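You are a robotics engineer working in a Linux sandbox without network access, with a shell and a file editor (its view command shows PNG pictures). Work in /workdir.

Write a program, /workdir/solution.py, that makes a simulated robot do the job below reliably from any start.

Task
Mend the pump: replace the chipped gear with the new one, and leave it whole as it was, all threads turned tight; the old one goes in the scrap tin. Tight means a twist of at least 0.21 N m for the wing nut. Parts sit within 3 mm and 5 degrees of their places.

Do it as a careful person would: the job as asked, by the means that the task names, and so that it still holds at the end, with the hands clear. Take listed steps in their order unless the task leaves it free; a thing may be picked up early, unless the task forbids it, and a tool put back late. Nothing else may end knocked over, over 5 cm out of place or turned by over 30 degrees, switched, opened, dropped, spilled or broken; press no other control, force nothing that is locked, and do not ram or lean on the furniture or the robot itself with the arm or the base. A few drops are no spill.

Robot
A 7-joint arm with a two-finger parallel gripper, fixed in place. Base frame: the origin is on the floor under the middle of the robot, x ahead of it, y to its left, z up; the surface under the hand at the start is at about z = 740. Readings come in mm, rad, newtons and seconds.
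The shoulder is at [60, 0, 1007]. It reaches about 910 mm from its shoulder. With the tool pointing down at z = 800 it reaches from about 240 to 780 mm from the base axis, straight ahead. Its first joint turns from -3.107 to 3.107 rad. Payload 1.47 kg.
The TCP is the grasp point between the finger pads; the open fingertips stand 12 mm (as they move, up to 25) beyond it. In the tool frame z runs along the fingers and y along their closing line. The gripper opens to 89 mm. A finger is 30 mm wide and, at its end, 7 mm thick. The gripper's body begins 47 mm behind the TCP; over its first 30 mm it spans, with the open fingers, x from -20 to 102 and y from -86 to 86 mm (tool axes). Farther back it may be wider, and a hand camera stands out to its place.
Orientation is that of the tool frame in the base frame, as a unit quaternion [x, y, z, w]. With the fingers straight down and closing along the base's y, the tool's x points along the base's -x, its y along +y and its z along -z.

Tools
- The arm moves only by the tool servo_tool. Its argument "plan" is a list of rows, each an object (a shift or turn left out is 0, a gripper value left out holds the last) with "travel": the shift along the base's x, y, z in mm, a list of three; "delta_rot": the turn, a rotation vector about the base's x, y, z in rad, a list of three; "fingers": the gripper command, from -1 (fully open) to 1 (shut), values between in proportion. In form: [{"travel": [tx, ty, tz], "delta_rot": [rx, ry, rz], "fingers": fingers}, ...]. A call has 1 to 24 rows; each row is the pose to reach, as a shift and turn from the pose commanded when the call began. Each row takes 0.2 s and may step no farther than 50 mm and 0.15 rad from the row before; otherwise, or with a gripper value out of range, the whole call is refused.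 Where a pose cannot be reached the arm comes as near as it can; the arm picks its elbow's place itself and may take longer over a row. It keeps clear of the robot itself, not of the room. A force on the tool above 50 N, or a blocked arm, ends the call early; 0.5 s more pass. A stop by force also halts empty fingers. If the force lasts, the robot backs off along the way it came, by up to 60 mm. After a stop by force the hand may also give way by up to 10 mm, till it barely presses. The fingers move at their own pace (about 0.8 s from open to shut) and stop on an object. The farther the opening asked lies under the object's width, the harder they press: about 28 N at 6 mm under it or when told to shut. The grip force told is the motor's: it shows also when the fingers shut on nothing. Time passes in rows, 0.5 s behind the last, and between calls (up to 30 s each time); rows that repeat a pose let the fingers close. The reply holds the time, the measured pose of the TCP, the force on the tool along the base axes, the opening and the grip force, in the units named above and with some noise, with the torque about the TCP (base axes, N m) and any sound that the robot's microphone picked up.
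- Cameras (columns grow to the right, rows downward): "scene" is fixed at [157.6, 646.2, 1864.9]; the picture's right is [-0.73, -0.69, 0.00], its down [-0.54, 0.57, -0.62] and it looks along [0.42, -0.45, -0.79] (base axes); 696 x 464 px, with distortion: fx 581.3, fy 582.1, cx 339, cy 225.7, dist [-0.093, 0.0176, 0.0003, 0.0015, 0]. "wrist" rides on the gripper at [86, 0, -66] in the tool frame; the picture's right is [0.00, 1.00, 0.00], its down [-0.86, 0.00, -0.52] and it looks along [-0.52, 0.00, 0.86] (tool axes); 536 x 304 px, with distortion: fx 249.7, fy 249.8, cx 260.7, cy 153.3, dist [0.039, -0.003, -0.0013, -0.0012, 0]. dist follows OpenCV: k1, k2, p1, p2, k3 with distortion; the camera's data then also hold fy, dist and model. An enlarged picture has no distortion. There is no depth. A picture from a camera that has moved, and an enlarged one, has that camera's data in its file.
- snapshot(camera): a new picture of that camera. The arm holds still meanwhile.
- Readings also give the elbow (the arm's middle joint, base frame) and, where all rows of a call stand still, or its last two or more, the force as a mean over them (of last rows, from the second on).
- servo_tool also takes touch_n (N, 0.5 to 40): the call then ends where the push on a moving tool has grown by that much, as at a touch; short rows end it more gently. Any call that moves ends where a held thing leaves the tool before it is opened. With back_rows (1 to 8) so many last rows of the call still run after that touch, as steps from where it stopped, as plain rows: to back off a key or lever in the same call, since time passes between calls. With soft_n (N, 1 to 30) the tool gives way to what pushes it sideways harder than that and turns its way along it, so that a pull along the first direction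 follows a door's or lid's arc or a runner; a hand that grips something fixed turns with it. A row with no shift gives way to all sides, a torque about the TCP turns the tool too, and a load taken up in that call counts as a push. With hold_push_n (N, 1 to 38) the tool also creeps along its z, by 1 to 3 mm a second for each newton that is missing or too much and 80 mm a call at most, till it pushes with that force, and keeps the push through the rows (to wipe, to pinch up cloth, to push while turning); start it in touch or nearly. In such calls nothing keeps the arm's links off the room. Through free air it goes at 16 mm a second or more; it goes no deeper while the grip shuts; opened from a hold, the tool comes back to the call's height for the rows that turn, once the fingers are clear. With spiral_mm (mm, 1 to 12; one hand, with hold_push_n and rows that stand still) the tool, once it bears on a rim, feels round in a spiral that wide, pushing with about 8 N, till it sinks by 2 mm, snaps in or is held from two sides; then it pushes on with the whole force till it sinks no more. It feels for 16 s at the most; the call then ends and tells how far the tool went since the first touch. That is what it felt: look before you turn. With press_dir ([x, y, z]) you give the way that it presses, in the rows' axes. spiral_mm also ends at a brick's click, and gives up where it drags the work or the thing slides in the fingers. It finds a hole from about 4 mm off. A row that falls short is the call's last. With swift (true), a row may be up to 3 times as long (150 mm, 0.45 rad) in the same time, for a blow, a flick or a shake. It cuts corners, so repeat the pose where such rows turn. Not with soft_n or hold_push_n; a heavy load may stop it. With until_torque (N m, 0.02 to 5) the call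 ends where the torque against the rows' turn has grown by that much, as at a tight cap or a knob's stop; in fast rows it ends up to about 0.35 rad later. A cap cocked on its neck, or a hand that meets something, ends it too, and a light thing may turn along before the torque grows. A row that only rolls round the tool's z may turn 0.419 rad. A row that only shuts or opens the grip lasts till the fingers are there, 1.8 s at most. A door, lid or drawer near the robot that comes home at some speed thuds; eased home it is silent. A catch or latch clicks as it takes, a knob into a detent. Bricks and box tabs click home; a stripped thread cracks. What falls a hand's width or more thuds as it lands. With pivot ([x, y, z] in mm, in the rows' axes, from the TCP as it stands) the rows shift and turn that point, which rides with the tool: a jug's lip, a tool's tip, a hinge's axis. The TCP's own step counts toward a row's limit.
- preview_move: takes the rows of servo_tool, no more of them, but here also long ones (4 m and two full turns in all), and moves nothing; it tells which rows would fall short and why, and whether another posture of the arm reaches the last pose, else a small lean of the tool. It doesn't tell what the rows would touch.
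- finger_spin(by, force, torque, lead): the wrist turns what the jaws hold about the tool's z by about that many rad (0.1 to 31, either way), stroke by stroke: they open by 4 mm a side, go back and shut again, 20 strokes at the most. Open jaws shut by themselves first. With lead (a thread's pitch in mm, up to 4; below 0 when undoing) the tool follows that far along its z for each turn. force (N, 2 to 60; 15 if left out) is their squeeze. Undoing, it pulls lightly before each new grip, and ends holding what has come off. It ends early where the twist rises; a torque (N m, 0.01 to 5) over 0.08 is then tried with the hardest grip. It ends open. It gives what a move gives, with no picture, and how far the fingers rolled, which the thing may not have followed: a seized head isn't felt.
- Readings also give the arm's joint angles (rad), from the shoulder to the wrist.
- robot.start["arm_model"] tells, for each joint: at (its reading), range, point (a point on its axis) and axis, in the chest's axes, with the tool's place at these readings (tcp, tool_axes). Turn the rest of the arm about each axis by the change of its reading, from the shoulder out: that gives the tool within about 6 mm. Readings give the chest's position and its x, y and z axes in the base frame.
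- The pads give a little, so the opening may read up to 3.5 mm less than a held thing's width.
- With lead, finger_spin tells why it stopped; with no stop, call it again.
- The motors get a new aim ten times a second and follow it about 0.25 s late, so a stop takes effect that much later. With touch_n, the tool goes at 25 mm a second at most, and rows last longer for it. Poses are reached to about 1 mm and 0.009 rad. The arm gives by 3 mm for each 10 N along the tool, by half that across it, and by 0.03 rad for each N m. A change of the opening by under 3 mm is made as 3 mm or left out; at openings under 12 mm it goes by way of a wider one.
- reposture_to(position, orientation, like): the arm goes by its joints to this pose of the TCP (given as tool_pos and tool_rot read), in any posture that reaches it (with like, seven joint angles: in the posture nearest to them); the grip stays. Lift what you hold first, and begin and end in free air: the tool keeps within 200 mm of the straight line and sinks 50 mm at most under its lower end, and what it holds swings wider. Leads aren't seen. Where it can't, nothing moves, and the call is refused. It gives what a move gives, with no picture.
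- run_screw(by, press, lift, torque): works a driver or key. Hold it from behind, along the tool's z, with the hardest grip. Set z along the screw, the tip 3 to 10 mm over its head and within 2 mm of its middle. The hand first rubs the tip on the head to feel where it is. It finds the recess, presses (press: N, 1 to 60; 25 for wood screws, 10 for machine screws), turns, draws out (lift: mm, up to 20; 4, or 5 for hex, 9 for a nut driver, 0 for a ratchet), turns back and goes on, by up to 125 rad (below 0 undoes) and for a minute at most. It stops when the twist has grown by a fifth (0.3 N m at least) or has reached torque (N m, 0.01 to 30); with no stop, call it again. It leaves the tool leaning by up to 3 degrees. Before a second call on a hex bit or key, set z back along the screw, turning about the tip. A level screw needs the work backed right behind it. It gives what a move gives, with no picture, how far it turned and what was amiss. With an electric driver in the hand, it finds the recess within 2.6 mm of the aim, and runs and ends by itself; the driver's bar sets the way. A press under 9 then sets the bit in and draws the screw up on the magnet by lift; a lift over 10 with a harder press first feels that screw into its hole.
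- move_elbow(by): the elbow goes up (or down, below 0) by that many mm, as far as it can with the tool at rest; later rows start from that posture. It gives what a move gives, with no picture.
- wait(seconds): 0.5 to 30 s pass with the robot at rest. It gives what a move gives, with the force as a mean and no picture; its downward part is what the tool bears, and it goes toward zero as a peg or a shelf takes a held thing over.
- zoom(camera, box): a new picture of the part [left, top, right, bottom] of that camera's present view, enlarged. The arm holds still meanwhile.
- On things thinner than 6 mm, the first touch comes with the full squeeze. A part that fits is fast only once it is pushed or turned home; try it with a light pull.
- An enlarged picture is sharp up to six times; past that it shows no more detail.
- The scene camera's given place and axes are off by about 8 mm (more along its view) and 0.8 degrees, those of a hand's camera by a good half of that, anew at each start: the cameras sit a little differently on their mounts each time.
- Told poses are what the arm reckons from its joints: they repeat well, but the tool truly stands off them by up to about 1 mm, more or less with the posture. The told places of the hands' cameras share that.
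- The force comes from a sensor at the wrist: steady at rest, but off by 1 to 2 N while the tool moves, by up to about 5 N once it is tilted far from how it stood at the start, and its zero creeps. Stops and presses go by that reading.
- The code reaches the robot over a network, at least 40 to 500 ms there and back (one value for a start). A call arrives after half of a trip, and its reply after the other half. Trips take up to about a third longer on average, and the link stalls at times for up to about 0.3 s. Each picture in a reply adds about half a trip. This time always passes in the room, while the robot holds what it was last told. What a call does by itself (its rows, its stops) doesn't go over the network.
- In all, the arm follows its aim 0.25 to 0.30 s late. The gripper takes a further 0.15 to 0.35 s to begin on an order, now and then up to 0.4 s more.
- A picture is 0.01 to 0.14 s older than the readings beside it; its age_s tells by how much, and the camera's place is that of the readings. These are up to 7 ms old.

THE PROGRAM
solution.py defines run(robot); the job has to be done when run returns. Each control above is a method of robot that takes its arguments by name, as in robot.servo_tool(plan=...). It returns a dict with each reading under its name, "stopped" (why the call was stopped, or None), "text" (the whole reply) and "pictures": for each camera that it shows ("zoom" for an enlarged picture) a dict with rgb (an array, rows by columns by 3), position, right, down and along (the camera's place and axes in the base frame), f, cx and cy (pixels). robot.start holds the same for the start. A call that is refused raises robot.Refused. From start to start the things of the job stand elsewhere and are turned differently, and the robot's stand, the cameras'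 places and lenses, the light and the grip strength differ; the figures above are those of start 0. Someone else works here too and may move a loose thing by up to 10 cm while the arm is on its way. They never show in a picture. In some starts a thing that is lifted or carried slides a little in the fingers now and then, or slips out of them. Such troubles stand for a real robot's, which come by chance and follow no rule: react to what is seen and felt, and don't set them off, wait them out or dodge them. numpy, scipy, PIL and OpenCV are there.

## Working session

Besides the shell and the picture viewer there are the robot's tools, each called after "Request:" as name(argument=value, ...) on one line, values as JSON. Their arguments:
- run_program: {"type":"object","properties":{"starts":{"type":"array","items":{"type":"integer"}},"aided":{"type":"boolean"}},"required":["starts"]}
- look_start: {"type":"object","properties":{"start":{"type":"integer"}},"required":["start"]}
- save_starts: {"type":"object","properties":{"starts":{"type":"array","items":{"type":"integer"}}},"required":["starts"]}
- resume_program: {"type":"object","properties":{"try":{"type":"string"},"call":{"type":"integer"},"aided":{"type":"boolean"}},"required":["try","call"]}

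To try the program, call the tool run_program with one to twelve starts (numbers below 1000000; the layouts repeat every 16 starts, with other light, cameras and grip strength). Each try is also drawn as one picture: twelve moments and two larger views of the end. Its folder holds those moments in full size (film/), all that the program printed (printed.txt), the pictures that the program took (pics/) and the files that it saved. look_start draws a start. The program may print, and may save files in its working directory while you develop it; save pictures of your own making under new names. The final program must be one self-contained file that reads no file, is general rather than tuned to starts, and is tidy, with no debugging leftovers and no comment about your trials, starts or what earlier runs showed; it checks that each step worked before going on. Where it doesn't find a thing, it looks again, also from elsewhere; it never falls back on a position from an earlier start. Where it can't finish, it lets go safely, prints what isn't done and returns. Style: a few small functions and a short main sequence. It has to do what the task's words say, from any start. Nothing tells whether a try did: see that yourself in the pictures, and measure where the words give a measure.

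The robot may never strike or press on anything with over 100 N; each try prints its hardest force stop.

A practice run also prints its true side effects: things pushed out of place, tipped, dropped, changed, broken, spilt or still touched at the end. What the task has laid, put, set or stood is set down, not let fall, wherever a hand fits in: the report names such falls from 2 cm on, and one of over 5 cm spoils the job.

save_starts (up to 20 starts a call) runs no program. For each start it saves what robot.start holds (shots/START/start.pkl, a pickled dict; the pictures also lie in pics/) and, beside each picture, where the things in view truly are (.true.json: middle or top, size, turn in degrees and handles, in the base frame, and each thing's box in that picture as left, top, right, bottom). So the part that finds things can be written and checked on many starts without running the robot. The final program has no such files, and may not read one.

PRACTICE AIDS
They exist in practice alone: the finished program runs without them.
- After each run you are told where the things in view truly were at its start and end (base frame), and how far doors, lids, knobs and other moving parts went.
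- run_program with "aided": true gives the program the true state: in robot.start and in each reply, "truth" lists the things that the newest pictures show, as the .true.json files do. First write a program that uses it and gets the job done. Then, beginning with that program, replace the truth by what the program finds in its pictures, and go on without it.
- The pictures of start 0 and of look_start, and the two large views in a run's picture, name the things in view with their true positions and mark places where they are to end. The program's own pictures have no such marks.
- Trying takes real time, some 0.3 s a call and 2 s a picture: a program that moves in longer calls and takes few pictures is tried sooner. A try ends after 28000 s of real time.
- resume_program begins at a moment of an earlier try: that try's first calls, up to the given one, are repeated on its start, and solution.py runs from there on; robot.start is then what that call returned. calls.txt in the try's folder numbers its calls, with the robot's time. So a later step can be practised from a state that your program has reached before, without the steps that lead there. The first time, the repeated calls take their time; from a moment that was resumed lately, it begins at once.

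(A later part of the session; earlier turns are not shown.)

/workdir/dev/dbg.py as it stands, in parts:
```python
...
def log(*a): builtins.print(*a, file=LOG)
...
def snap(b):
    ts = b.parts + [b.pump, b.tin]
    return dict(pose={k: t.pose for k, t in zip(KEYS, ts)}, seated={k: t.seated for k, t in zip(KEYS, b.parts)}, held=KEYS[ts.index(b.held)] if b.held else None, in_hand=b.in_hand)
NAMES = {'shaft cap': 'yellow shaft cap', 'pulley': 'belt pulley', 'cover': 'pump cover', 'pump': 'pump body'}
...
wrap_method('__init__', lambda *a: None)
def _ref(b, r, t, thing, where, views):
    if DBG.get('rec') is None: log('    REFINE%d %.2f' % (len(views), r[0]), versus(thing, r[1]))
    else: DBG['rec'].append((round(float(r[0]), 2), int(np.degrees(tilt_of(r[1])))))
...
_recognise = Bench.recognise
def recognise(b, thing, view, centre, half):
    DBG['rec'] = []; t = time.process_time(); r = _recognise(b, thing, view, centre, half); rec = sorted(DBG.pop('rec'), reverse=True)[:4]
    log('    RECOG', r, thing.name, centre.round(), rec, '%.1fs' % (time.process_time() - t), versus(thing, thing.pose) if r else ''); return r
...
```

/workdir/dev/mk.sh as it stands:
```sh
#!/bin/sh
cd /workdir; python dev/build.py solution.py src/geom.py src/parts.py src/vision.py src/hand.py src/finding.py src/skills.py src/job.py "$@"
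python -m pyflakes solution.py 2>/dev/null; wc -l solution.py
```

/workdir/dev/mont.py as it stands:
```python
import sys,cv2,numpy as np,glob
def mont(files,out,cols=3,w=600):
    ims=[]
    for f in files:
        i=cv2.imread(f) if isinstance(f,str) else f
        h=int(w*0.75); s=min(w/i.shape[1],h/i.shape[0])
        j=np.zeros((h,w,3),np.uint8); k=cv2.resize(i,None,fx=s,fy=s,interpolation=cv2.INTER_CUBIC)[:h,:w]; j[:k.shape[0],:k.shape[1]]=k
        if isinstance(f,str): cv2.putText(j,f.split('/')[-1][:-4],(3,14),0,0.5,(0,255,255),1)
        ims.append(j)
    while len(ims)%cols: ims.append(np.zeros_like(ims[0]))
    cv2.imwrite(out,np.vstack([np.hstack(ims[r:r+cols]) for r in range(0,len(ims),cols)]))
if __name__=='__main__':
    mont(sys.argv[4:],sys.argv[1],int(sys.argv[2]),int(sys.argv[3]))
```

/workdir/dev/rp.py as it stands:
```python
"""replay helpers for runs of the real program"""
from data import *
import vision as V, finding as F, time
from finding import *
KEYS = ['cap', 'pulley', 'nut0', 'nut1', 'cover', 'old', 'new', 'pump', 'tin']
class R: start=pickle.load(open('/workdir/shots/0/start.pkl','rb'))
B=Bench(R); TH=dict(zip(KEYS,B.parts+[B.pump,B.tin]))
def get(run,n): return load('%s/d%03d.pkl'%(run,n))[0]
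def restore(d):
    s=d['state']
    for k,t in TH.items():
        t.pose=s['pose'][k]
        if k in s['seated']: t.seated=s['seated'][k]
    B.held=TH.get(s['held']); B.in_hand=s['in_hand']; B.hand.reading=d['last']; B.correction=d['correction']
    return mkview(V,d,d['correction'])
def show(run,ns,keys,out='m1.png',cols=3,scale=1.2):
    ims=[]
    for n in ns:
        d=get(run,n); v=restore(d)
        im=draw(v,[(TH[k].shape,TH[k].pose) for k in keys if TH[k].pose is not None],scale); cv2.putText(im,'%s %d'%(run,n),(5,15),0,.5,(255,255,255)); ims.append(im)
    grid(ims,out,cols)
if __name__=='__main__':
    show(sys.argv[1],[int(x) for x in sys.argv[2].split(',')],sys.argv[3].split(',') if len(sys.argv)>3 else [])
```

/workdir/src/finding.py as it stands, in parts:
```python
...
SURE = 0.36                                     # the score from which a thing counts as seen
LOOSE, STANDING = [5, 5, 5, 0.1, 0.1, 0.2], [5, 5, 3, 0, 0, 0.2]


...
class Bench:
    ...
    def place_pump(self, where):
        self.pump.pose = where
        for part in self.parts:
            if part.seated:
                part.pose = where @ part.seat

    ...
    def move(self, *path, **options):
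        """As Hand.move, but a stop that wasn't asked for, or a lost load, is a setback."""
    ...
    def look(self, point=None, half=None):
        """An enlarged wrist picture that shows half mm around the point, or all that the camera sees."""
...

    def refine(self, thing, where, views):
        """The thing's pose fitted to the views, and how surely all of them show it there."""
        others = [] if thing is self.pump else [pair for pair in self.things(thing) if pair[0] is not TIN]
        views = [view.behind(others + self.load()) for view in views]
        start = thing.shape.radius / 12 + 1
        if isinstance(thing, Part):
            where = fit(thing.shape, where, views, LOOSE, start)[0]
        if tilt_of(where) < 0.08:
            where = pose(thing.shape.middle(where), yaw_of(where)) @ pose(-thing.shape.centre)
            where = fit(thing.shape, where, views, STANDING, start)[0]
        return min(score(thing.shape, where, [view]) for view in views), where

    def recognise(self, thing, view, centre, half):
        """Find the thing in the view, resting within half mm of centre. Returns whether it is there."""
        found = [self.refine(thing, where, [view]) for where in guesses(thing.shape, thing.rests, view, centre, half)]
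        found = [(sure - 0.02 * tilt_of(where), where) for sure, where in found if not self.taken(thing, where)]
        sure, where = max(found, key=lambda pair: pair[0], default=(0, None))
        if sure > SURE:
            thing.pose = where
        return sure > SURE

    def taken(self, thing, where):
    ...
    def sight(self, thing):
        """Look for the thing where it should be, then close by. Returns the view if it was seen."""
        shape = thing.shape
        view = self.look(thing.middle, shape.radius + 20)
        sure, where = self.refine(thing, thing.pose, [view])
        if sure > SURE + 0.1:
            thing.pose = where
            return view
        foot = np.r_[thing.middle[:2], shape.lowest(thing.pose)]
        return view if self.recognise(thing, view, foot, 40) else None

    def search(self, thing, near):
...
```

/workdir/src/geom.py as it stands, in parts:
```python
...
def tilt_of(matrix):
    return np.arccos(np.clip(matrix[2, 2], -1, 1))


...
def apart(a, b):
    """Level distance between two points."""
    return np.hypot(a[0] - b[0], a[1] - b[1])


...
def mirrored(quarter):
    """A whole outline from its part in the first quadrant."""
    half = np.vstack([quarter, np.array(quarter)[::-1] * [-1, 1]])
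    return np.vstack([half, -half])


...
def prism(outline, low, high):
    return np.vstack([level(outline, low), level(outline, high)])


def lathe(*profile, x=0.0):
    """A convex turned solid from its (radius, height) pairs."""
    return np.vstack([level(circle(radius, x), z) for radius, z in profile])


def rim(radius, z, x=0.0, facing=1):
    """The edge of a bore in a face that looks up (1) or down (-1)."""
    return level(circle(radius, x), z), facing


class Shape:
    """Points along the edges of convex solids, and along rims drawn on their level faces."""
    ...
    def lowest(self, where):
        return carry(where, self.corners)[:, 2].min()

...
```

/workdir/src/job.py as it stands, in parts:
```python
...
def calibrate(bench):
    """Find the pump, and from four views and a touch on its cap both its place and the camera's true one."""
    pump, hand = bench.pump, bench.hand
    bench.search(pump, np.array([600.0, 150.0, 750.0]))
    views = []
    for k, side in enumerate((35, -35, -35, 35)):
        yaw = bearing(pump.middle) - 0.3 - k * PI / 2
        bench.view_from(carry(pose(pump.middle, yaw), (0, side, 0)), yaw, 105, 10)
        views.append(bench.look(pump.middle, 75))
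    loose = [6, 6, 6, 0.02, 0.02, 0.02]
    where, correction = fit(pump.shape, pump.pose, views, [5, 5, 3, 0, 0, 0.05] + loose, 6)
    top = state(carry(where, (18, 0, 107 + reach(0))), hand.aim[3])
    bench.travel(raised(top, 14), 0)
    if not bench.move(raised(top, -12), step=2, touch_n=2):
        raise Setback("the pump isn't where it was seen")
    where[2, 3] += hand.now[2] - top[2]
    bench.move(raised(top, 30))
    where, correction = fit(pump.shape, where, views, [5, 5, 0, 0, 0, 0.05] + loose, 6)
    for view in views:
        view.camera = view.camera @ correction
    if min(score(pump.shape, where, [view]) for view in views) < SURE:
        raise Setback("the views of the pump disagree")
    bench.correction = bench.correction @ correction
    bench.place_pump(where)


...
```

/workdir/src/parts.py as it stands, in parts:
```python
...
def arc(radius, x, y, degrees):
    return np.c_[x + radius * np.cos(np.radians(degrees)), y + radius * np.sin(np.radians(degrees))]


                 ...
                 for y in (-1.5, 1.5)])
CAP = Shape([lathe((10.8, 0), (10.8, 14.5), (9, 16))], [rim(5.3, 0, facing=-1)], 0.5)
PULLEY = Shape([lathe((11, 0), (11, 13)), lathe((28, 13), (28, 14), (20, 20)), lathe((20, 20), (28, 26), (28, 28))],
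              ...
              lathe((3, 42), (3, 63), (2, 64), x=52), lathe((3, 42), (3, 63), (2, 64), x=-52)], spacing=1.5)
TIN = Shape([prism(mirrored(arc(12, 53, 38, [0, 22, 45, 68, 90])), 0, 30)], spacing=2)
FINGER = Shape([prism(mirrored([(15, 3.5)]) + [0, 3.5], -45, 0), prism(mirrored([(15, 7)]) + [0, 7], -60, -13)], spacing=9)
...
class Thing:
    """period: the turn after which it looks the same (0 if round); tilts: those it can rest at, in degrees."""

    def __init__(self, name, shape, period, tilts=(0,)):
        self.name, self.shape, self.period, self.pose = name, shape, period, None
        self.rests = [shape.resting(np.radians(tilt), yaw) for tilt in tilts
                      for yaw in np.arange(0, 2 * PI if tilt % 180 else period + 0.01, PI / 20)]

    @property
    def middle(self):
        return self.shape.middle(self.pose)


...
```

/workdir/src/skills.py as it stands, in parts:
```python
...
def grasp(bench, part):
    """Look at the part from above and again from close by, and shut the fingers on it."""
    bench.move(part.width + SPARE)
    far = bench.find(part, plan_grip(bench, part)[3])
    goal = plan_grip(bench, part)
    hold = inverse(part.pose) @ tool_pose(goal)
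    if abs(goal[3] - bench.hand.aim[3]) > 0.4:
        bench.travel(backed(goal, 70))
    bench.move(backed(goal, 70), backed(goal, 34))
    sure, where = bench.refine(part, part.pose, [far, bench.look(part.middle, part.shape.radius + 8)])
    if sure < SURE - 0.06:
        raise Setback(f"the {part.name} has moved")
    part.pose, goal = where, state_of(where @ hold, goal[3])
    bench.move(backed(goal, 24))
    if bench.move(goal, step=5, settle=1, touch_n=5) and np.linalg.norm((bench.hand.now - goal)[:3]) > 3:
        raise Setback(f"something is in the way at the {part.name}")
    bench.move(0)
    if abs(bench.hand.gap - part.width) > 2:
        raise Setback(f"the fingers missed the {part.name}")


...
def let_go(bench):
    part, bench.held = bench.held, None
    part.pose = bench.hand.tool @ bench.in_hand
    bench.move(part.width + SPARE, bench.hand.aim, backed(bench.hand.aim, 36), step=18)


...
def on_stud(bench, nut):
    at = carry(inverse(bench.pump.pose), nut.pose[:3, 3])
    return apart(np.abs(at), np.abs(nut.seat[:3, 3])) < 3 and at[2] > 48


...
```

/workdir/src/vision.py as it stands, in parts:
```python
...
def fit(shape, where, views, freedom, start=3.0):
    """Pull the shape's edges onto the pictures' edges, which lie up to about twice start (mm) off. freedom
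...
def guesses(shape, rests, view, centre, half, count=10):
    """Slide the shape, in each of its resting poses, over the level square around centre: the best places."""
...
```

```bash
cd /workdir; cat dev/data.py dev/t8.py dev/dims.py; grep -n "zoom\|=====\|REFINE\|RECOG" runs/015_start0/log.txt | head -100
```

```text
import pickle,glob,numpy as np,cv2,sys
sys.path.insert(0,'/workdir/dev')
from mont import mont
def load(pat): return [dict(pickle.load(open(f,'rb')),file=f) for f in sorted(glob.glob('/workdir/runs/'+pat))]
def bgr(d): return d['pic']['rgb'][...,::-1].copy()
def grid(ims,out,cols,scale=1):
    ims=[cv2.resize(i,None,fx=scale,fy=scale,interpolation=cv2.INTER_CUBIC if scale>1 else cv2.INTER_AREA) for i in ims]
    h=max(i.shape[0] for i in ims); w=max(i.shape[1] for i in ims)
    ims=[np.pad(i,((0,h-i.shape[0]),(0,w-i.shape[1]),(0,0))) for i in ims]
    while len(ims)%cols: ims.append(np.zeros_like(ims[0]))
    cv2.imwrite(out,np.vstack([np.hstack(ims[r:r+cols]) for r in range(0,len(ims),cols)]))
sys.path.insert(0,'/workdir/src')
from scipy.spatial.transform import Rotation
def toolpose(last):
    T=np.eye(4); T[:3,:3]=Rotation.from_quat(last['tool_rot']).as_matrix(); T[:3,3]=last['tool_pos']; return T
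def undist(pic):
    if pic.get('dist') is None: return pic
    K=np.array([[pic['f'],0,pic['cx']],[0,pic['fy'],pic['cy']],[0,0,1]]); K2=K.copy(); K2[1,1]=pic['f']
    return dict(pic,rgb=cv2.undistort(pic['rgb'],K,np.array(pic['dist']),None,K2),dist=None)
def mkview(V,d,mount=None):
    p=undist(d['pic']); v=V.View(V.tones_of(p['rgb']),V.camera_pose(p)@(np.eye(4) if mount is None else mount),p['f'],(p['cx'],p['cy']),V.fingers(toolpose(d['last']),d['last']['finger_gap'])); v.picture=p; v.tool=toolpose(d['last']); return v
def draw(view,items,scale=2,blockers=()):
    im=cv2.resize(view.picture['rgb'][...,::-1],None,fx=scale,fy=scale,interpolation=cv2.INTER_CUBIC)
    for shape,where in items:
        _,px,_=view.edges(shape,where,4000)
        for u,v in (px+.5)*scale-.5: cv2.circle(im,(int(round(u*4)),int(round(v*4))),3,(0,255,0),-1,cv2.LINE_AA,2)
    return im
def tr(d,name): return [t for t in d['truth'] if t['name']==name]
def rectify(view,where,z,half,ppm=8):
    x,y=np.meshgrid(np.arange(-half[0]*ppm,half[0]*ppm)/ppm,np.arange(-half[1]*ppm,half[1]*ppm)/ppm)
    P=np.stack([x,y,np.full_like(x,z)],-1)@where[:3,:3].T+where[:3,3]
    im=cv2.remap(view.picture['rgb'][...,::-1].copy(),view.project(P).astype(np.float32),None,cv2.INTER_CUBIC)
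    g=im.copy()
    for k in range(-half[0]//5*5,half[0],5): cv2.line(g,(int((k+half[0])*ppm),0),(int((k+half[0])*ppm),9999),(255,255,0) if k%10==0 else (255,0,0),1); cv2.putText(im,str(k),(int((k+half[0])*ppm),12),0,.35,(255,255,255)) if k%10==0 else 0
    for k in range(-half[1]//5*5,half[1],5): cv2.line(g,(0,int((k+half[1])*ppm)),(9999,int((k+half[1])*ppm)),(255,255,0) if k%10==0 else (255,0,0),1); cv2.putText(im,str(k),(0,int((k+half[1])*ppm)),0,.35,(255,255,255)) if k%10==0 else 0
    return cv2.addWeighted(im,.75,g,.25,0)
from rp import *
from dims import tune, cost
def crops(S,sets,z,ppm,size=(320,260)):
    ims=[]
    for w,vs,bl in sets:
        v=vs[0]; c=v.project(carry(w,(0,0,z))); s=v.scale(w[:3,3]); k=ppm/s
        M=np.array([[k,0,size[0]/2-k*c[0]],[0,k,size[1]/2-k*c[1]]]); im=cv2.warpAffine(v.picture['rgb'][...,::-1].copy(),M,size,flags=cv2.INTER_CUBIC); im2=im.copy()
        for u in v.behind(list(bl)).edges(S,w,2000)[1]@M[:,:2].T+M[:,2]: cv2.circle(im2,(int(u[0]),int(u[1])),1,(0,255,0),-1)
        ims+=[im,im2]
    return ims
def alternate(make,p,sets,steps,free=[2,2,0,0,0,.05]):
    for it in range(2):
        S=make(**p); sets=[(fit(S,w,[v.behind(list(bl)) for v in vs],free,1.5)[0],vs,bl) for w,vs,bl in sets]
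        p=tune(make,p,sets,steps)
    return make(**p),sets
if __name__=='__main__':
    sets=[]; C=pickle.load(open('cal12.pkl','rb'))
    for st in list(C)[:6]:
        d=load('012_start%d/d08_parked.pkl'%st)[0]; c=tr(d,'yellow shaft cap')[0]['centre']
        sets.append((pose(np.array(c)-[0,0,8]),[mkview(V,d,C[st][1])],[]))
    for run in ('015_start0','015_start1'):
        for n in range(13,19):
            d=get(run,n); v=restore(d)
            if B.held is None and B.cap.seated and v.focus>500 and apart(d['last']['tool_pos'],B.cap.middle)<5: w=B.cap.pose.copy(); w[2,3]=842.6; sets.append((w,[v],[]))
    print(len(sets))
    def make(r,r0,h0,h1,r1,h): return Shape([lathe((r0,0),(r,h0),(r,h1),(r1,h))],[],.5)
    S,sets=alternate(make,dict(r=10.8,r0=10.5,h0=.6,h1=14.5,r1=9,h=16),sets,(.5,.2,.1),[2,2,0,0,0,0])
    ims=crops(S,sets[3:],8,8)
    sets=[]; C=pickle.load(open('cal14.pkl','rb'))
    for st in list(C):
        for d in load('014_start%d/*wide.pkl'%st)[:1]:
            t=tr(d,'scrap tin')
            if t: sets.append((pose(np.array(t[0]['centre'])-[0,0,15],np.radians(t[0]['yaw'])),[mkview(V,d,C[st][1])],[]))
    for run,n in (('015_start0',12),):
        d=get(run,n); v=restore(d); sets+=[(pose((690,-70,752),PI/2),[v],[])]*3
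    def make(a,b,r,a0,b0,h,t):
        ring=lambda a,b,r: mirrored(arc(r,a-r,b-r,[0,22,45,68,90]))
        return Shape([np.vstack([level(ring(a0,b0,r),0),level(ring(a,b,r),h)])],[(level(ring(a-t,b-t,r-t),h),1)],2)
    S,sets=alternate(make,dict(a=65,b=50,r=12,a0=64,b0=49,h=30,t=3),sets,(2,1,.5))
    ims+=crops(S,sets[-6:-2],15,2)
    grid(ims,'m1.png',6)
from data import *
import vision as V, time
from vision import *
def cost(shape, sets):
    tot=0;n=0
    for where,views,bl in sets:
        for v in views:
            v=copy(v); v.blockers=v.blockers+list(bl); _,px,nr=v.edges(shape,where,3000)
            if not len(px): continue
            sc=v.scale(where[:3,3])
            t=cv2.remap(v.tensor,px[None].astype(np.float32),None,cv2.INTER_LINEAR)[0]
            g,q=v.strength(t,nr); tot+=(np.sqrt(g)*q).sum(); n+=len(px)
    return tot/n
def tune(make,p,sets,steps=(1,.5,.25),keys=None,verbose=True):
    p=dict(p); best=cost(make(**p),sets)
    for s in steps:
        for it in range(3):
            ch=False
            for k in keys or p:
                for sg in (1,-1):
                    while True:
                        q=dict(p); q[k]=round(q[k]+sg*s,3)
                        try: c=cost(make(**q),sets)
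                        except Exception: break
                        if c>best*1.0005: best=c;p=q;ch=True
                        else: break
            if not ch: break
    if verbose: print(round(best,4),p)
    return p
2:===== calibrate
6:#5 zoom d001
7:#6 zoom d002
8:    RECOG True pump [610. 128. 750.] [(0.41, 0), (0.41, 0), (0.3, 0), (0.07, 0)] 1.0s pump at [590.  181.4 775.3] yaw 89.7 tilt 0.0 | err [ 5.   1.4 -8.7] yaw -90.0 tilt 0
10:#8 zoom d003
12:#10 zoom d004
14:#12 zoom d005
16:#14 zoom d006
21:===== survey
26:#22 zoom d007
29:#25 zoom d008
30:#26 zoom d009
31:    RECOG False scrap tin [827.  39. 747.] [(0.29, 0), (0.2, 0), (0.18, 0), (0.16, 0)] 0.3s 
32:#27 zoom d010
33:    RECOG False scrap tin [884. -14. 747.] [(0.26, 0), (0.26, 0), (0.24, 0), (0.14, 0)] 0.5s 
34:#28 zoom d011
35:    RECOG False scrap tin [545. -78. 747.] [(0.24, 0), (0.24, 0), (0.23, 0), (0.17, 0)] 0.5s 
36:#29 zoom d012
37:    RECOG True scrap tin [ 730. -128.  747.] [(0.45, 0), (0.21, 0), (0.16, 0), (0.16, 0)] 0.6s scrap tin at [693.3 -71.3 759.5] yaw 89.6 tilt 0.0 | err [ 3.3 -1.3 -7.5] yaw -90.0 tilt 0
40:#32 zoom d013
41:#33 zoom d014
42:    RECOG True new gear [541. -77. 747.] [(0.47, 0), (0.2, 0), (0.15, 29), (0.11, 88)] 0.8s new gear at [544.5 -80.9 772.8] yaw 14.5 tilt 0.0 | err [-0.5  0.1 -1.2] yaw -129.0 tilt 0
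43:===== take_off shaft cap
46:#36 zoom d015
47:    REFINE1 0.55 pump at [584.2 180.7 784.5] yaw 89.9 tilt 0.0 | err [-0.8  0.7  0.5] yaw -90.0 tilt 0
51:#39 zoom d016
52:    REFINE1 0.85 shaft cap at [585.  198.3 851.5] yaw 88.7 tilt 0.0 | err [-0.   0.3  0.5] yaw -90.0 tilt 0
54:#41 zoom d017
55:    REFINE2 0.59 shaft cap at [584.7 197.9 850.3] yaw 85.7 tilt 0.0 | err [-0.3 -0.1 -0.7] yaw -90.0 tilt 0
61:#47 zoom d018
68:===== take_off pulley
71:#54 zoom d019
72:    REFINE1 0.57 pump at [584.7 180.5 784.6] yaw 89.8 tilt 0.0 | err [-0.3  0.5  0.6] yaw -90.0 tilt 0
76:#57 zoom d020
77:    REFINE1 0.62 pulley at [584.6 198.1 827.9] yaw 88.8 tilt 0.0 | err [-0.4  0.1 -0.1] yaw -90.0 tilt 0
79:#59 zoom d021
80:    REFINE2 0.59 pulley at [584.6 198.1 827.7] yaw 84.9 tilt 0.0 | err [-0.4  0.1 -0.3] yaw -90.0 tilt 0
86:#65 zoom d022
93:===== take_off wing nut
96:#72 zoom d023
97:    REFINE1 0.55 pump at [584.6 180.6 784.4] yaw 89.9 tilt 0.0 | err [-0.4  0.6  0.4] yaw -90.0 tilt 0
101:#75 zoom d024
102:    REFINE1 0.26 wing nut at [584.9 228.6 803.8] yaw 89.8 tilt 0.0 | err [-0.1 -3.4 -9.2] yaw -90.0 tilt 0
103:    RECOG False wing nut [585. 233. 804.] [(0.3, 6), (0.26, 0), (0.16, 107), (0.16, 102)] 0.7s 
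106:#78 zoom d025
107:#79 zoom d026
108:    RECOG False wing nut [846. 128. 748.] [(0.22, 99), (0.16, 105), (0.16, 8), (0.15, 0)] 0.7s 
109:#80 zoom d027
110:    RECOG False wing nut [841. 303. 748.] [(0.2, 8), (0.2, 8), (0.2, 7), (0.18, 107)] 0.6s 
111:#81 zoom d028
112:    RECOG False wing nut [829. 210. 748.] [(0.17, 7), (0.17, 0), (0.16, 0), (0.15, 108)] 0.7s 
113:#82 zoom d029
114:    RECOG False wing nut [864. 311. 748.] [(0.23, 97), (0.18, 0), (0.17, 0), (0.15, 0)] 0.6s 
115:#83 zoom d030
116:    RECOG False wing nut [796. 143. 748.] [(0.13, 103), (0.1, 105), (0.1, 0), (0.09, 7)] 0.5s 
117:#84 zoom d031
118:    RECOG False wing nut [910. 248. 748.] [(0.18, 8), (0.17, 10), (0.16, 0), (0.16, 0)] 0.6s 
121:#87 zoom d032
122:#88 zoom d033
123:    RECOG False wing nut [840. 299. 748.] [(0.3, 98), (0.29, 93), (0.2, 0), (0.2, 0)] 0.7s 
124:#89 zoom d034
125:    RECOG False wing nut [856. 293. 748.] [(0.22, 5), (0.2, 5), (0.19, 6), (0.19, 0)] 0.5s 
126:#90 zoom d035
127:    RECOG False wing nut [895. 225. 748.] [(0.2, 5), (0.19, 4), (0.18, 107), (0.16, 104)] 0.5s 
128:#91 zoom d036
129:    RECOG False wing nut [553. -15. 748.] [(0.14, 8), (0.13, 106), (0.13, 8), (0.12, 104)] 0.6s 
130:#92 zoom d037
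131:    RECOG False wing nut [577.  15. 748.] [(0.13, 105), (0.11, 104), (0.1, 96), (0.09, 108)] 0.7s 
132:#93 zoom d038
133:    RECOG False wing nut [796.  87. 748.] [(0.14, 11), (0.14, 11), (0.13, 108), (0.13, 106)] 0.6s 
136:#96 zoom d039
137:#97 zoom d040
138:    RECOG False wing nut [828. 204. 748.] [(0.14, 106), (0.14, 103), (0.14, 6), (0.14, 0)] 0.8s 
139:#98 zoom d041
140:    RECOG False wing nut [907. 220. 748.] [(0.29, 103), (0.2, 5), (0.2, 4), (0.18, 106)] 0.5s 
141:#99 zoom d042
142:    RECOG False wing nut [796. 147. 748.] [(0.15, 104), (0.09, 107), (0.09, 105), (0.08, 105)] 0.6s 
143:#100 zoom d043
144:    RECOG False wing nut [856. 178. 748.] [(0.21, 107), (0.21, 104), (0.18, 102), (0.17, 106)] 0.6s 
145:#101 zoom d044
146:    RECOG False wing nut [838. 160. 748.] [(0.21, 107), (0.19, 106), (0.17, 102), (0.17, 0)] 0.7s 
147:#102 zoom d045
148:    RECOG False wing nut [820. 174. 748.] [(0.22, 107), (0.21, 104), (0.16, 109), (0.15, 0)] 0.6s 
151:#105 zoom d046
152:#106 zoom d047
153:    RECOG False wing nut [798.  34. 748.] [(0.17, 103), (0.16, 104), (0.13, 111), (0.13, 103)] 0.4s 
154:#107 zoom d048
155:    RECOG False wing nut [553. -23. 748.] [(0.14, 103), (0.14, 0), (0.13, 110), (0.11, 108)] 0.7s 
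156:#108 zoom d049
157:    RECOG False wing nut [834.  43. 748.] [(0.25, 0), (0.24, 0), (0.2, 0), (0.19, 0)] 0.8s 
158:#109 zoom d050
159:    RECOG False wing nut [853.  43. 748.] [(0.26, 0), (0.24, 0), (0.22, 0), (0.22, 0)] 0.8s 
160:#110 zoom d051
161:    RECOG False wing nut [898.  32. 748.] [(0.18, 91), (0.18, 91), (0.17, 0), (0.17, 0)] 0.7s 
162:#111 zoom d052
163:    RECOG False wing nut [897. -26. 748.] [(0.18, 94), (0.18, 94), (0.12, 111), (0.08, 101)] 0.5s 
167:#115 zoom d053
168:#116 zoom d054
169:    RECOG False wing nut [843. 212. 748.] [(0.25, 9), (0.23, 9), (0.23, 9), (0.19, 5)] 0.7s 
170:#117 zoom d055
```

```bash
cd /workdir; export PYTHONDONTWRITEBYTECODE=1; python - <<'E'
import re
def sub(f,a,b):
    s=open(f).read(); assert s.count(a)==1,(f,a,s.count(a)); open(f,'w').write(s.replace(a,b))
sub('src/parts.py',"CAP = Shape([lathe((10.8, 0), (10.8, 14.5), (9, 16))], [rim(5.3, 0, facing=-1)], 0.5)","CAP = Shape([lathe((10.5, 0), (10.9, 0.8), (10.9, 14.6), (9.2, 16))], [rim(9.15, 16), rim(5.3, 0, facing=-1)], 0.5)")
sub('src/parts.py',"TIN = Shape([prism(mirrored(arc(12, 53, 38, [0, 22, 45, 68, 90])), 0, 30)], spacing=2)","TIN = Shape([prism(mirrored(arc(11.5, 52.5, 37.5, [0, 22, 45, 68, 90])), 0, 29.5)], spacing=2)")
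sub('src/parts.py','''    """period: the turn after which it looks the same (0 if round); tilts: those it can rest at, in degrees."""
''','''    """period: the turn after which it looks the same (0 if round); tilts: those it can rest at, in degrees;
    felt: whether it stands upright at a height that is known by touch."""
''')
sub('src/parts.py',"self.name, self.shape, self.period, self.pose = name, shape, period, None","self.name, self.shape, self.period, self.pose, self.felt = name, shape, period, None, False")
sub('src/finding.py',"LOOSE, STANDING = [5, 5, 5, 0.1, 0.1, 0.2], [5, 5, 3, 0, 0, 0.2]\n","")
sub('src/finding.py',"""        self.pump.pose = where
        for part in self.parts:
            if part.seated:
                part.pose = where @ part.seat""","""        self.pump.pose = where
        for part in self.parts:
            if part.seated:
                part.pose, part.felt = where @ part.seat, True""")
sub('src/finding.py',"""    def refine(self, thing, where, views):""","""    def refine(self, thing, where, views, felt=False):""")
sub('src/finding.py',"""        if isinstance(thing, Part):
            where = fit(thing.shape, where, views, LOOSE, start)[0]
""","""        if isinstance(thing, Part) and not felt:
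            where = fit(thing.shape, where, views, [5, 5, 5, 0.1, 0.1, 0.2], start)[0]
""")
sub('src/finding.py',"where = fit(thing.shape, where, views, STANDING, start)[0]","where = fit(thing.shape, where, views, [5, 5, 0 if felt else 3, 0, 0, 0.2 if thing.period else 0], start)[0]")
sub('src/finding.py','''    def recognise(self, thing, view, centre, half):
        """Find the thing in the view, resting within half mm of centre. Returns whether it is there."""
        found = [self.refine(thing, where, [view]) for where in guesses(thing.shape, thing.rests, view, centre, half)]''','''    def recognise(self, thing, view, centre, half, least=SURE):
        """Find the thing in the view, resting within half mm of centre. Returns whether it is there."""
        found = [self.refine(thing, where, [view]) for where in guesses(thing.shape, thing.rests, view, centre, half)]''')
sub('src/finding.py','''        if sure > SURE:
            thing.pose = where
        return sure > SURE
''','''        if sure > least:
            thing.pose, thing.felt = where, False
        return sure > least
''')
sub('src/finding.py','''        sure, where = self.refine(thing, thing.pose, [view])
        if sure > SURE + 0.1:
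            thing.pose = where
            return view
        foot = np.r_[thing.middle[:2], shape.lowest(thing.pose)]
        return view if self.recognise(thing, view, foot, 40) else None
''','''        sure, where = self.refine(thing, thing.pose, [view], thing.felt)
        foot = np.r_[thing.middle[:2], shape.lowest(thing.pose)]
        if sure < SURE + 0.1 and self.recognise(thing, view, foot, 40, max(SURE, sure + 0.08)):
            return view
        if sure > SURE:
            thing.pose = where
            return view
        return None
''')
sub('src/skills.py',"sure, where = bench.refine(part, part.pose, [far, bench.look(part.middle, part.shape.radius + 8)])","sure, where = bench.refine(part, part.pose, [far, bench.look(part.middle, part.shape.radius + 8)], part.felt)")
sub('src/skills.py',"""    part.pose = bench.hand.tool @ bench.in_hand
    bench.move(part.width""","""    part.pose = bench.hand.tool @ bench.in_hand
    part.felt = tilt_of(part.pose) < 0.08
    bench.move(part.width""")
sub('src/skills.py',"return apart(np.abs(at), np.abs(nut.seat[:3, 3])) < 3 and at[2] > 48","return apart(np.abs(at), np.abs(nut.seat[:3, 3])) < 4")
sub('src/job.py',"""    bench.correction = bench.correction @ correction
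""","""    bench.correction, pump.felt = bench.correction @ correction, True
""")
sub('dev/dbg.py',"def _ref(b, r, t, thing, where, views):","def _ref(b, r, t, thing, where, views, felt=False):")
sub('dev/dbg.py',"log('    REFINE%d %.2f' % (len(views), r[0])","log('    REFINE%d%s %.2f' % (len(views), 'f' * bool(felt), r[0])")
sub('dev/dbg.py',"def recognise(b, thing, view, centre, half):","def recognise(b, thing, view, centre, half, *a):")
sub('dev/dbg.py',"r = _recognise(b, thing, view, centre, half);","r = _recognise(b, thing, view, centre, half, *a);")
sub('dev/dbg.py',"pose={k: t.pose for k, t in zip(KEYS, ts)}, ","pose={k: t.pose for k, t in zip(KEYS, ts)}, felt={k: t.felt for k, t in zip(KEYS, ts)}, ")
sub('dev/rp.py',"t.pose=s['pose'][k]","t.pose=s['pose'][k]; t.felt=s.get('felt',{}).get(k,False)")
E
dev/mk.sh dev/dbg.py
```

```text
1123 solution.py
```

Request:
run_program(starts=[0,1,2,6], aided=true)

```text
start 0: the program ran to its end; ended at 851 s after 480 calls; force stops 0; side effects: none; picture: runs/016_start0/film.png
truly, at the start (base frame, mm): new gear middle [545.0, -81.0, 774.0], turned -129.0 degrees; pump cover middle [585.0, 180.0, 804.0], turned -90.0 degrees; belt pulley middle [585.0, 198.0, 828.0], turned -90.0 degrees; wing nut middle [585.0, 232.0, 813.0], turned -90.0 degrees; wing nut middle [585.0, 128.0, 813.0], turned -90.0 degrees; yellow shaft cap middle [585.0, 198.0, 851.0], turned -90.0 degrees; tin top [690.0, -70.0, 756.0], turned -90.0 degrees; pump body middle [585.0, 180.0, 784.0], turned -90.0 degrees; pump parts board middle [625.0, 180.0, 751.0], turned -90.0 degrees; scrap tin middle [690.0, -70.0, 767.0], turned -90.0 degrees
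truly, at the end (base frame, mm): pump cover middle [585.0, 181.0, 804.0], turned -90.0 degrees; belt pulley middle [585.0, 198.0, 828.0], turned -89.0 degrees; wing nut middle [585.0, 232.0, 813.0], turned -124.0 degrees; wing nut middle [585.0, 128.0, 813.0], turned -132.0 degrees; yellow shaft cap middle [585.0, 198.0, 851.0], turned -90.0 degrees; chipped gear middle [692.0, -72.0, 778.0], turned -114.0 degrees; tin top [690.0, -70.0, 756.0], turned -90.0 degrees; pump body middle [585.0, 180.0, 784.0], turned -90.0 degrees; pump parts board middle [625.0, 180.0, 751.0], turned -90.0 degrees; gear pump leaflet middle [893.0, 167.0, 873.0], turned -90.0 degrees; scrap tin middle [690.0, -70.0, 767.0], turned -90.0 degrees
Setback: the chipped gear has moved.
Setback: the chipped gear has moved.
Setback: the chipped gear has moved.
Setback: the chipped gear is nowhere to be seen.
The pump is mended.

start 1: the program ran to its end; ended at 574 s after 341 calls; force stops 0; side effects: none; picture: runs/016_start1/film.png
truly, at the start (base frame, mm): new gear middle [553.0, 67.0, 773.0], turned 121.0 degrees; pump cover middle [635.0, 230.0, 804.0], turned -90.0 degrees; belt pulley middle [635.0, 248.0, 828.0], turned -90.0 degrees; wing nut middle [635.0, 282.0, 813.0], turned -90.0 degrees; wing nut middle [635.0, 178.0, 813.0], turned -90.0 degrees; yellow shaft cap middle [635.0, 248.0, 851.0], turned -90.0 degrees; tin top [740.0, -20.0, 756.0], turned -90.0 degrees
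truly, at the end (base frame, mm): drive gear middle [634.0, 247.0, 809.0], turned -90.0 degrees; new gear middle [553.0, 67.0, 773.0], turned 121.0 degrees; pump cover middle [607.0, -123.0, 762.0], turned -90.0 degrees; belt pulley middle [458.0, 237.0, 754.0], turned -90.0 degrees; wing nut middle [667.0, 66.0, 761.0], turned -90.0 degrees; wing nut middle [446.0, 107.0, 749.0], turned -90.0 degrees; yellow shaft cap middle [557.0, 387.0, 760.0], turned -90.0 degrees; chipped gear middle [398.0, 7.0, 762.0], turned -55.0 degrees; tin top [740.0, -20.0, 756.0], turned -90.0 degrees; pump body middle [634.0, 229.0, 784.0], turned -90.0 degrees; scrap tin middle [740.0, -20.0, 767.0], turned -90.0 degrees; pump parts board middle [675.0, 230.0, 751.0], turned -90.0 degrees
Setback: the chipped gear is nowhere to be seen.
Setback: the scrap tin has gone from its place.
Setback: the scrap tin has gone from its place.
Setback: the scrap tin has gone from its place.
Setback: the scrap tin has gone from its place.
Setback: the scrap tin has gone from its place.
Setback: the chipped gear has moved.
Not done: put the chipped gear in the tin, fit the new gear, fit the cover, fit the wing nut, fit the wing nut, fit the pulley, fit the shaft cap.

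start 2: the program ran to its end; ended at 1031 s after 638 calls; force stops 0; side effects: none; picture: runs/016_start2/film.png
truly, at the start (base frame, mm): new gear middle [559.0, 151.0, 774.0], turned 44.0 degrees; pump cover middle [585.0, 280.0, 804.0], turned -90.0 degrees; belt pulley middle [585.0, 298.0, 828.0], turned -90.0 degrees; wing nut middle [585.0, 332.0, 813.0], turned -90.0 degrees; wing nut middle [585.0, 228.0, 813.0], turned -90.0 degrees; yellow shaft cap middle [585.0, 298.0, 851.0], turned -90.0 degrees; tin top [645.0, 37.0, 756.0], turned 86.0 degrees; scrap tin middle [645.0, 37.0, 767.0], turned 86.0 degrees
truly, at the end (base frame, mm): pump cover middle [584.0, 281.0, 804.0], turned -90.0 degrees; belt pulley middle [585.0, 299.0, 828.0], turned -89.0 degrees; wing nut middle [585.0, 333.0, 813.0], turned -126.0 degrees; wing nut middle [584.0, 229.0, 813.0], turned 177.0 degrees; yellow shaft cap middle [585.0, 299.0, 851.0], turned -91.0 degrees; chipped gear middle [647.0, 35.0, 778.0], turned -72.0 degrees; tin top [645.0, 38.0, 756.0], turned 86.0 degrees; pump body middle [585.0, 281.0, 784.0], turned -90.0 degrees; pump parts board middle [625.0, 281.0, 751.0], turned -90.0 degrees; gear pump leaflet middle [895.0, 276.0, 873.0], turned -90.0 degrees; scrap tin middle [645.0, 38.0, 767.0], turned 86.0 degrees
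Setback: the wing nut has moved.
Setback: the wing nut has moved.
Setback: the cover has moved.
Setback: the cover has moved.
Setback: the cover has moved.
Setback: the cover has moved.
Setback: the chipped gear is nowhere to be seen.
Setback: the chipped gear is nowhere to be seen.
Setback: the chipped gear is nowhere to be seen.
Setback: the wing nut has moved.
Setback: the pulley has moved.
The pump is mended.

start 6: the program ran to its end; ended at 125 s after 88 calls; force stops 0; side effects: none; picture: runs/016_start6/film.png
truly, at the start (base frame, mm): new gear middle [584.0, -37.0, 774.0], turned 54.0 degrees; pump cover middle [685.0, 230.0, 804.0], turned -90.0 degrees; belt pulley middle [685.0, 248.0, 828.0], turned -90.0 degrees; wing nut middle [685.0, 282.0, 813.0], turned -90.0 degrees; wing nut middle [685.0, 178.0, 813.0], turned -90.0 degrees; yellow shaft cap middle [685.0, 248.0, 851.0], turned -90.0 degrees; tin top [790.0, -20.0, 756.0], turned -90.0 degrees; khaki work shorts middle [478.0, -494.0, 775.0], its own corners (two of the hem, then the upper outer ends) [[465.0, -542.0, 741.0], [586.0, -534.0, 741.0], [595.0, -426.0, 744.0], [447.0, -402.0, 743.0]], the middle of its top edge [551.0, -473.0, 741.0], 17% lying open
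truly, at the end (base frame, mm): drive gear middle [685.0, 248.0, 809.0], turned -90.0 degrees; new gear middle [584.0, -37.0, 774.0], turned 54.0 degrees; pump cover middle [685.0, 230.0, 804.0], turned -90.0 degrees; belt pulley middle [685.0, 248.0, 828.0], turned -90.0 degrees; wing nut middle [685.0, 282.0, 813.0], turned -90.0 degrees; wing nut middle [685.0, 178.0, 813.0], turned -90.0 degrees; yellow shaft cap middle [508.0, 285.0, 751.0], turned 27.0 degrees; tin top [790.0, -20.0, 756.0], turned -90.0 degrees; pump body middle [685.0, 230.0, 784.0], turned -90.0 degrees; pump parts board middle [725.0, 230.0, 751.0], turned -90.0 degrees; gear pump leaflet middle [995.0, 230.0, 873.0], turned -90.0 degrees; scrap tin middle [790.0, -20.0, 767.0], turned -90.0 degrees
Setback: the shaft cap slipped out of the fingers.
Setback: the hand can't get there with the shaft cap.
Setback: the hand can't get there with the shaft cap.
Setback: the hand can't get there with the shaft cap.
Setback: the hand can't get there with the shaft cap.
Setback: the hand can't get there with the shaft cap.
Setback: the hand can't get there with the shaft cap.
Not done: take off the shaft cap, take off the pulley, take off the wing nut, take off the wing nut, take off the cover, put the chipped gear in the tin, fit the new gear, fit the cover, fit the wing nut, fit the wing nut, fit the pulley, fit the shaft cap.
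```

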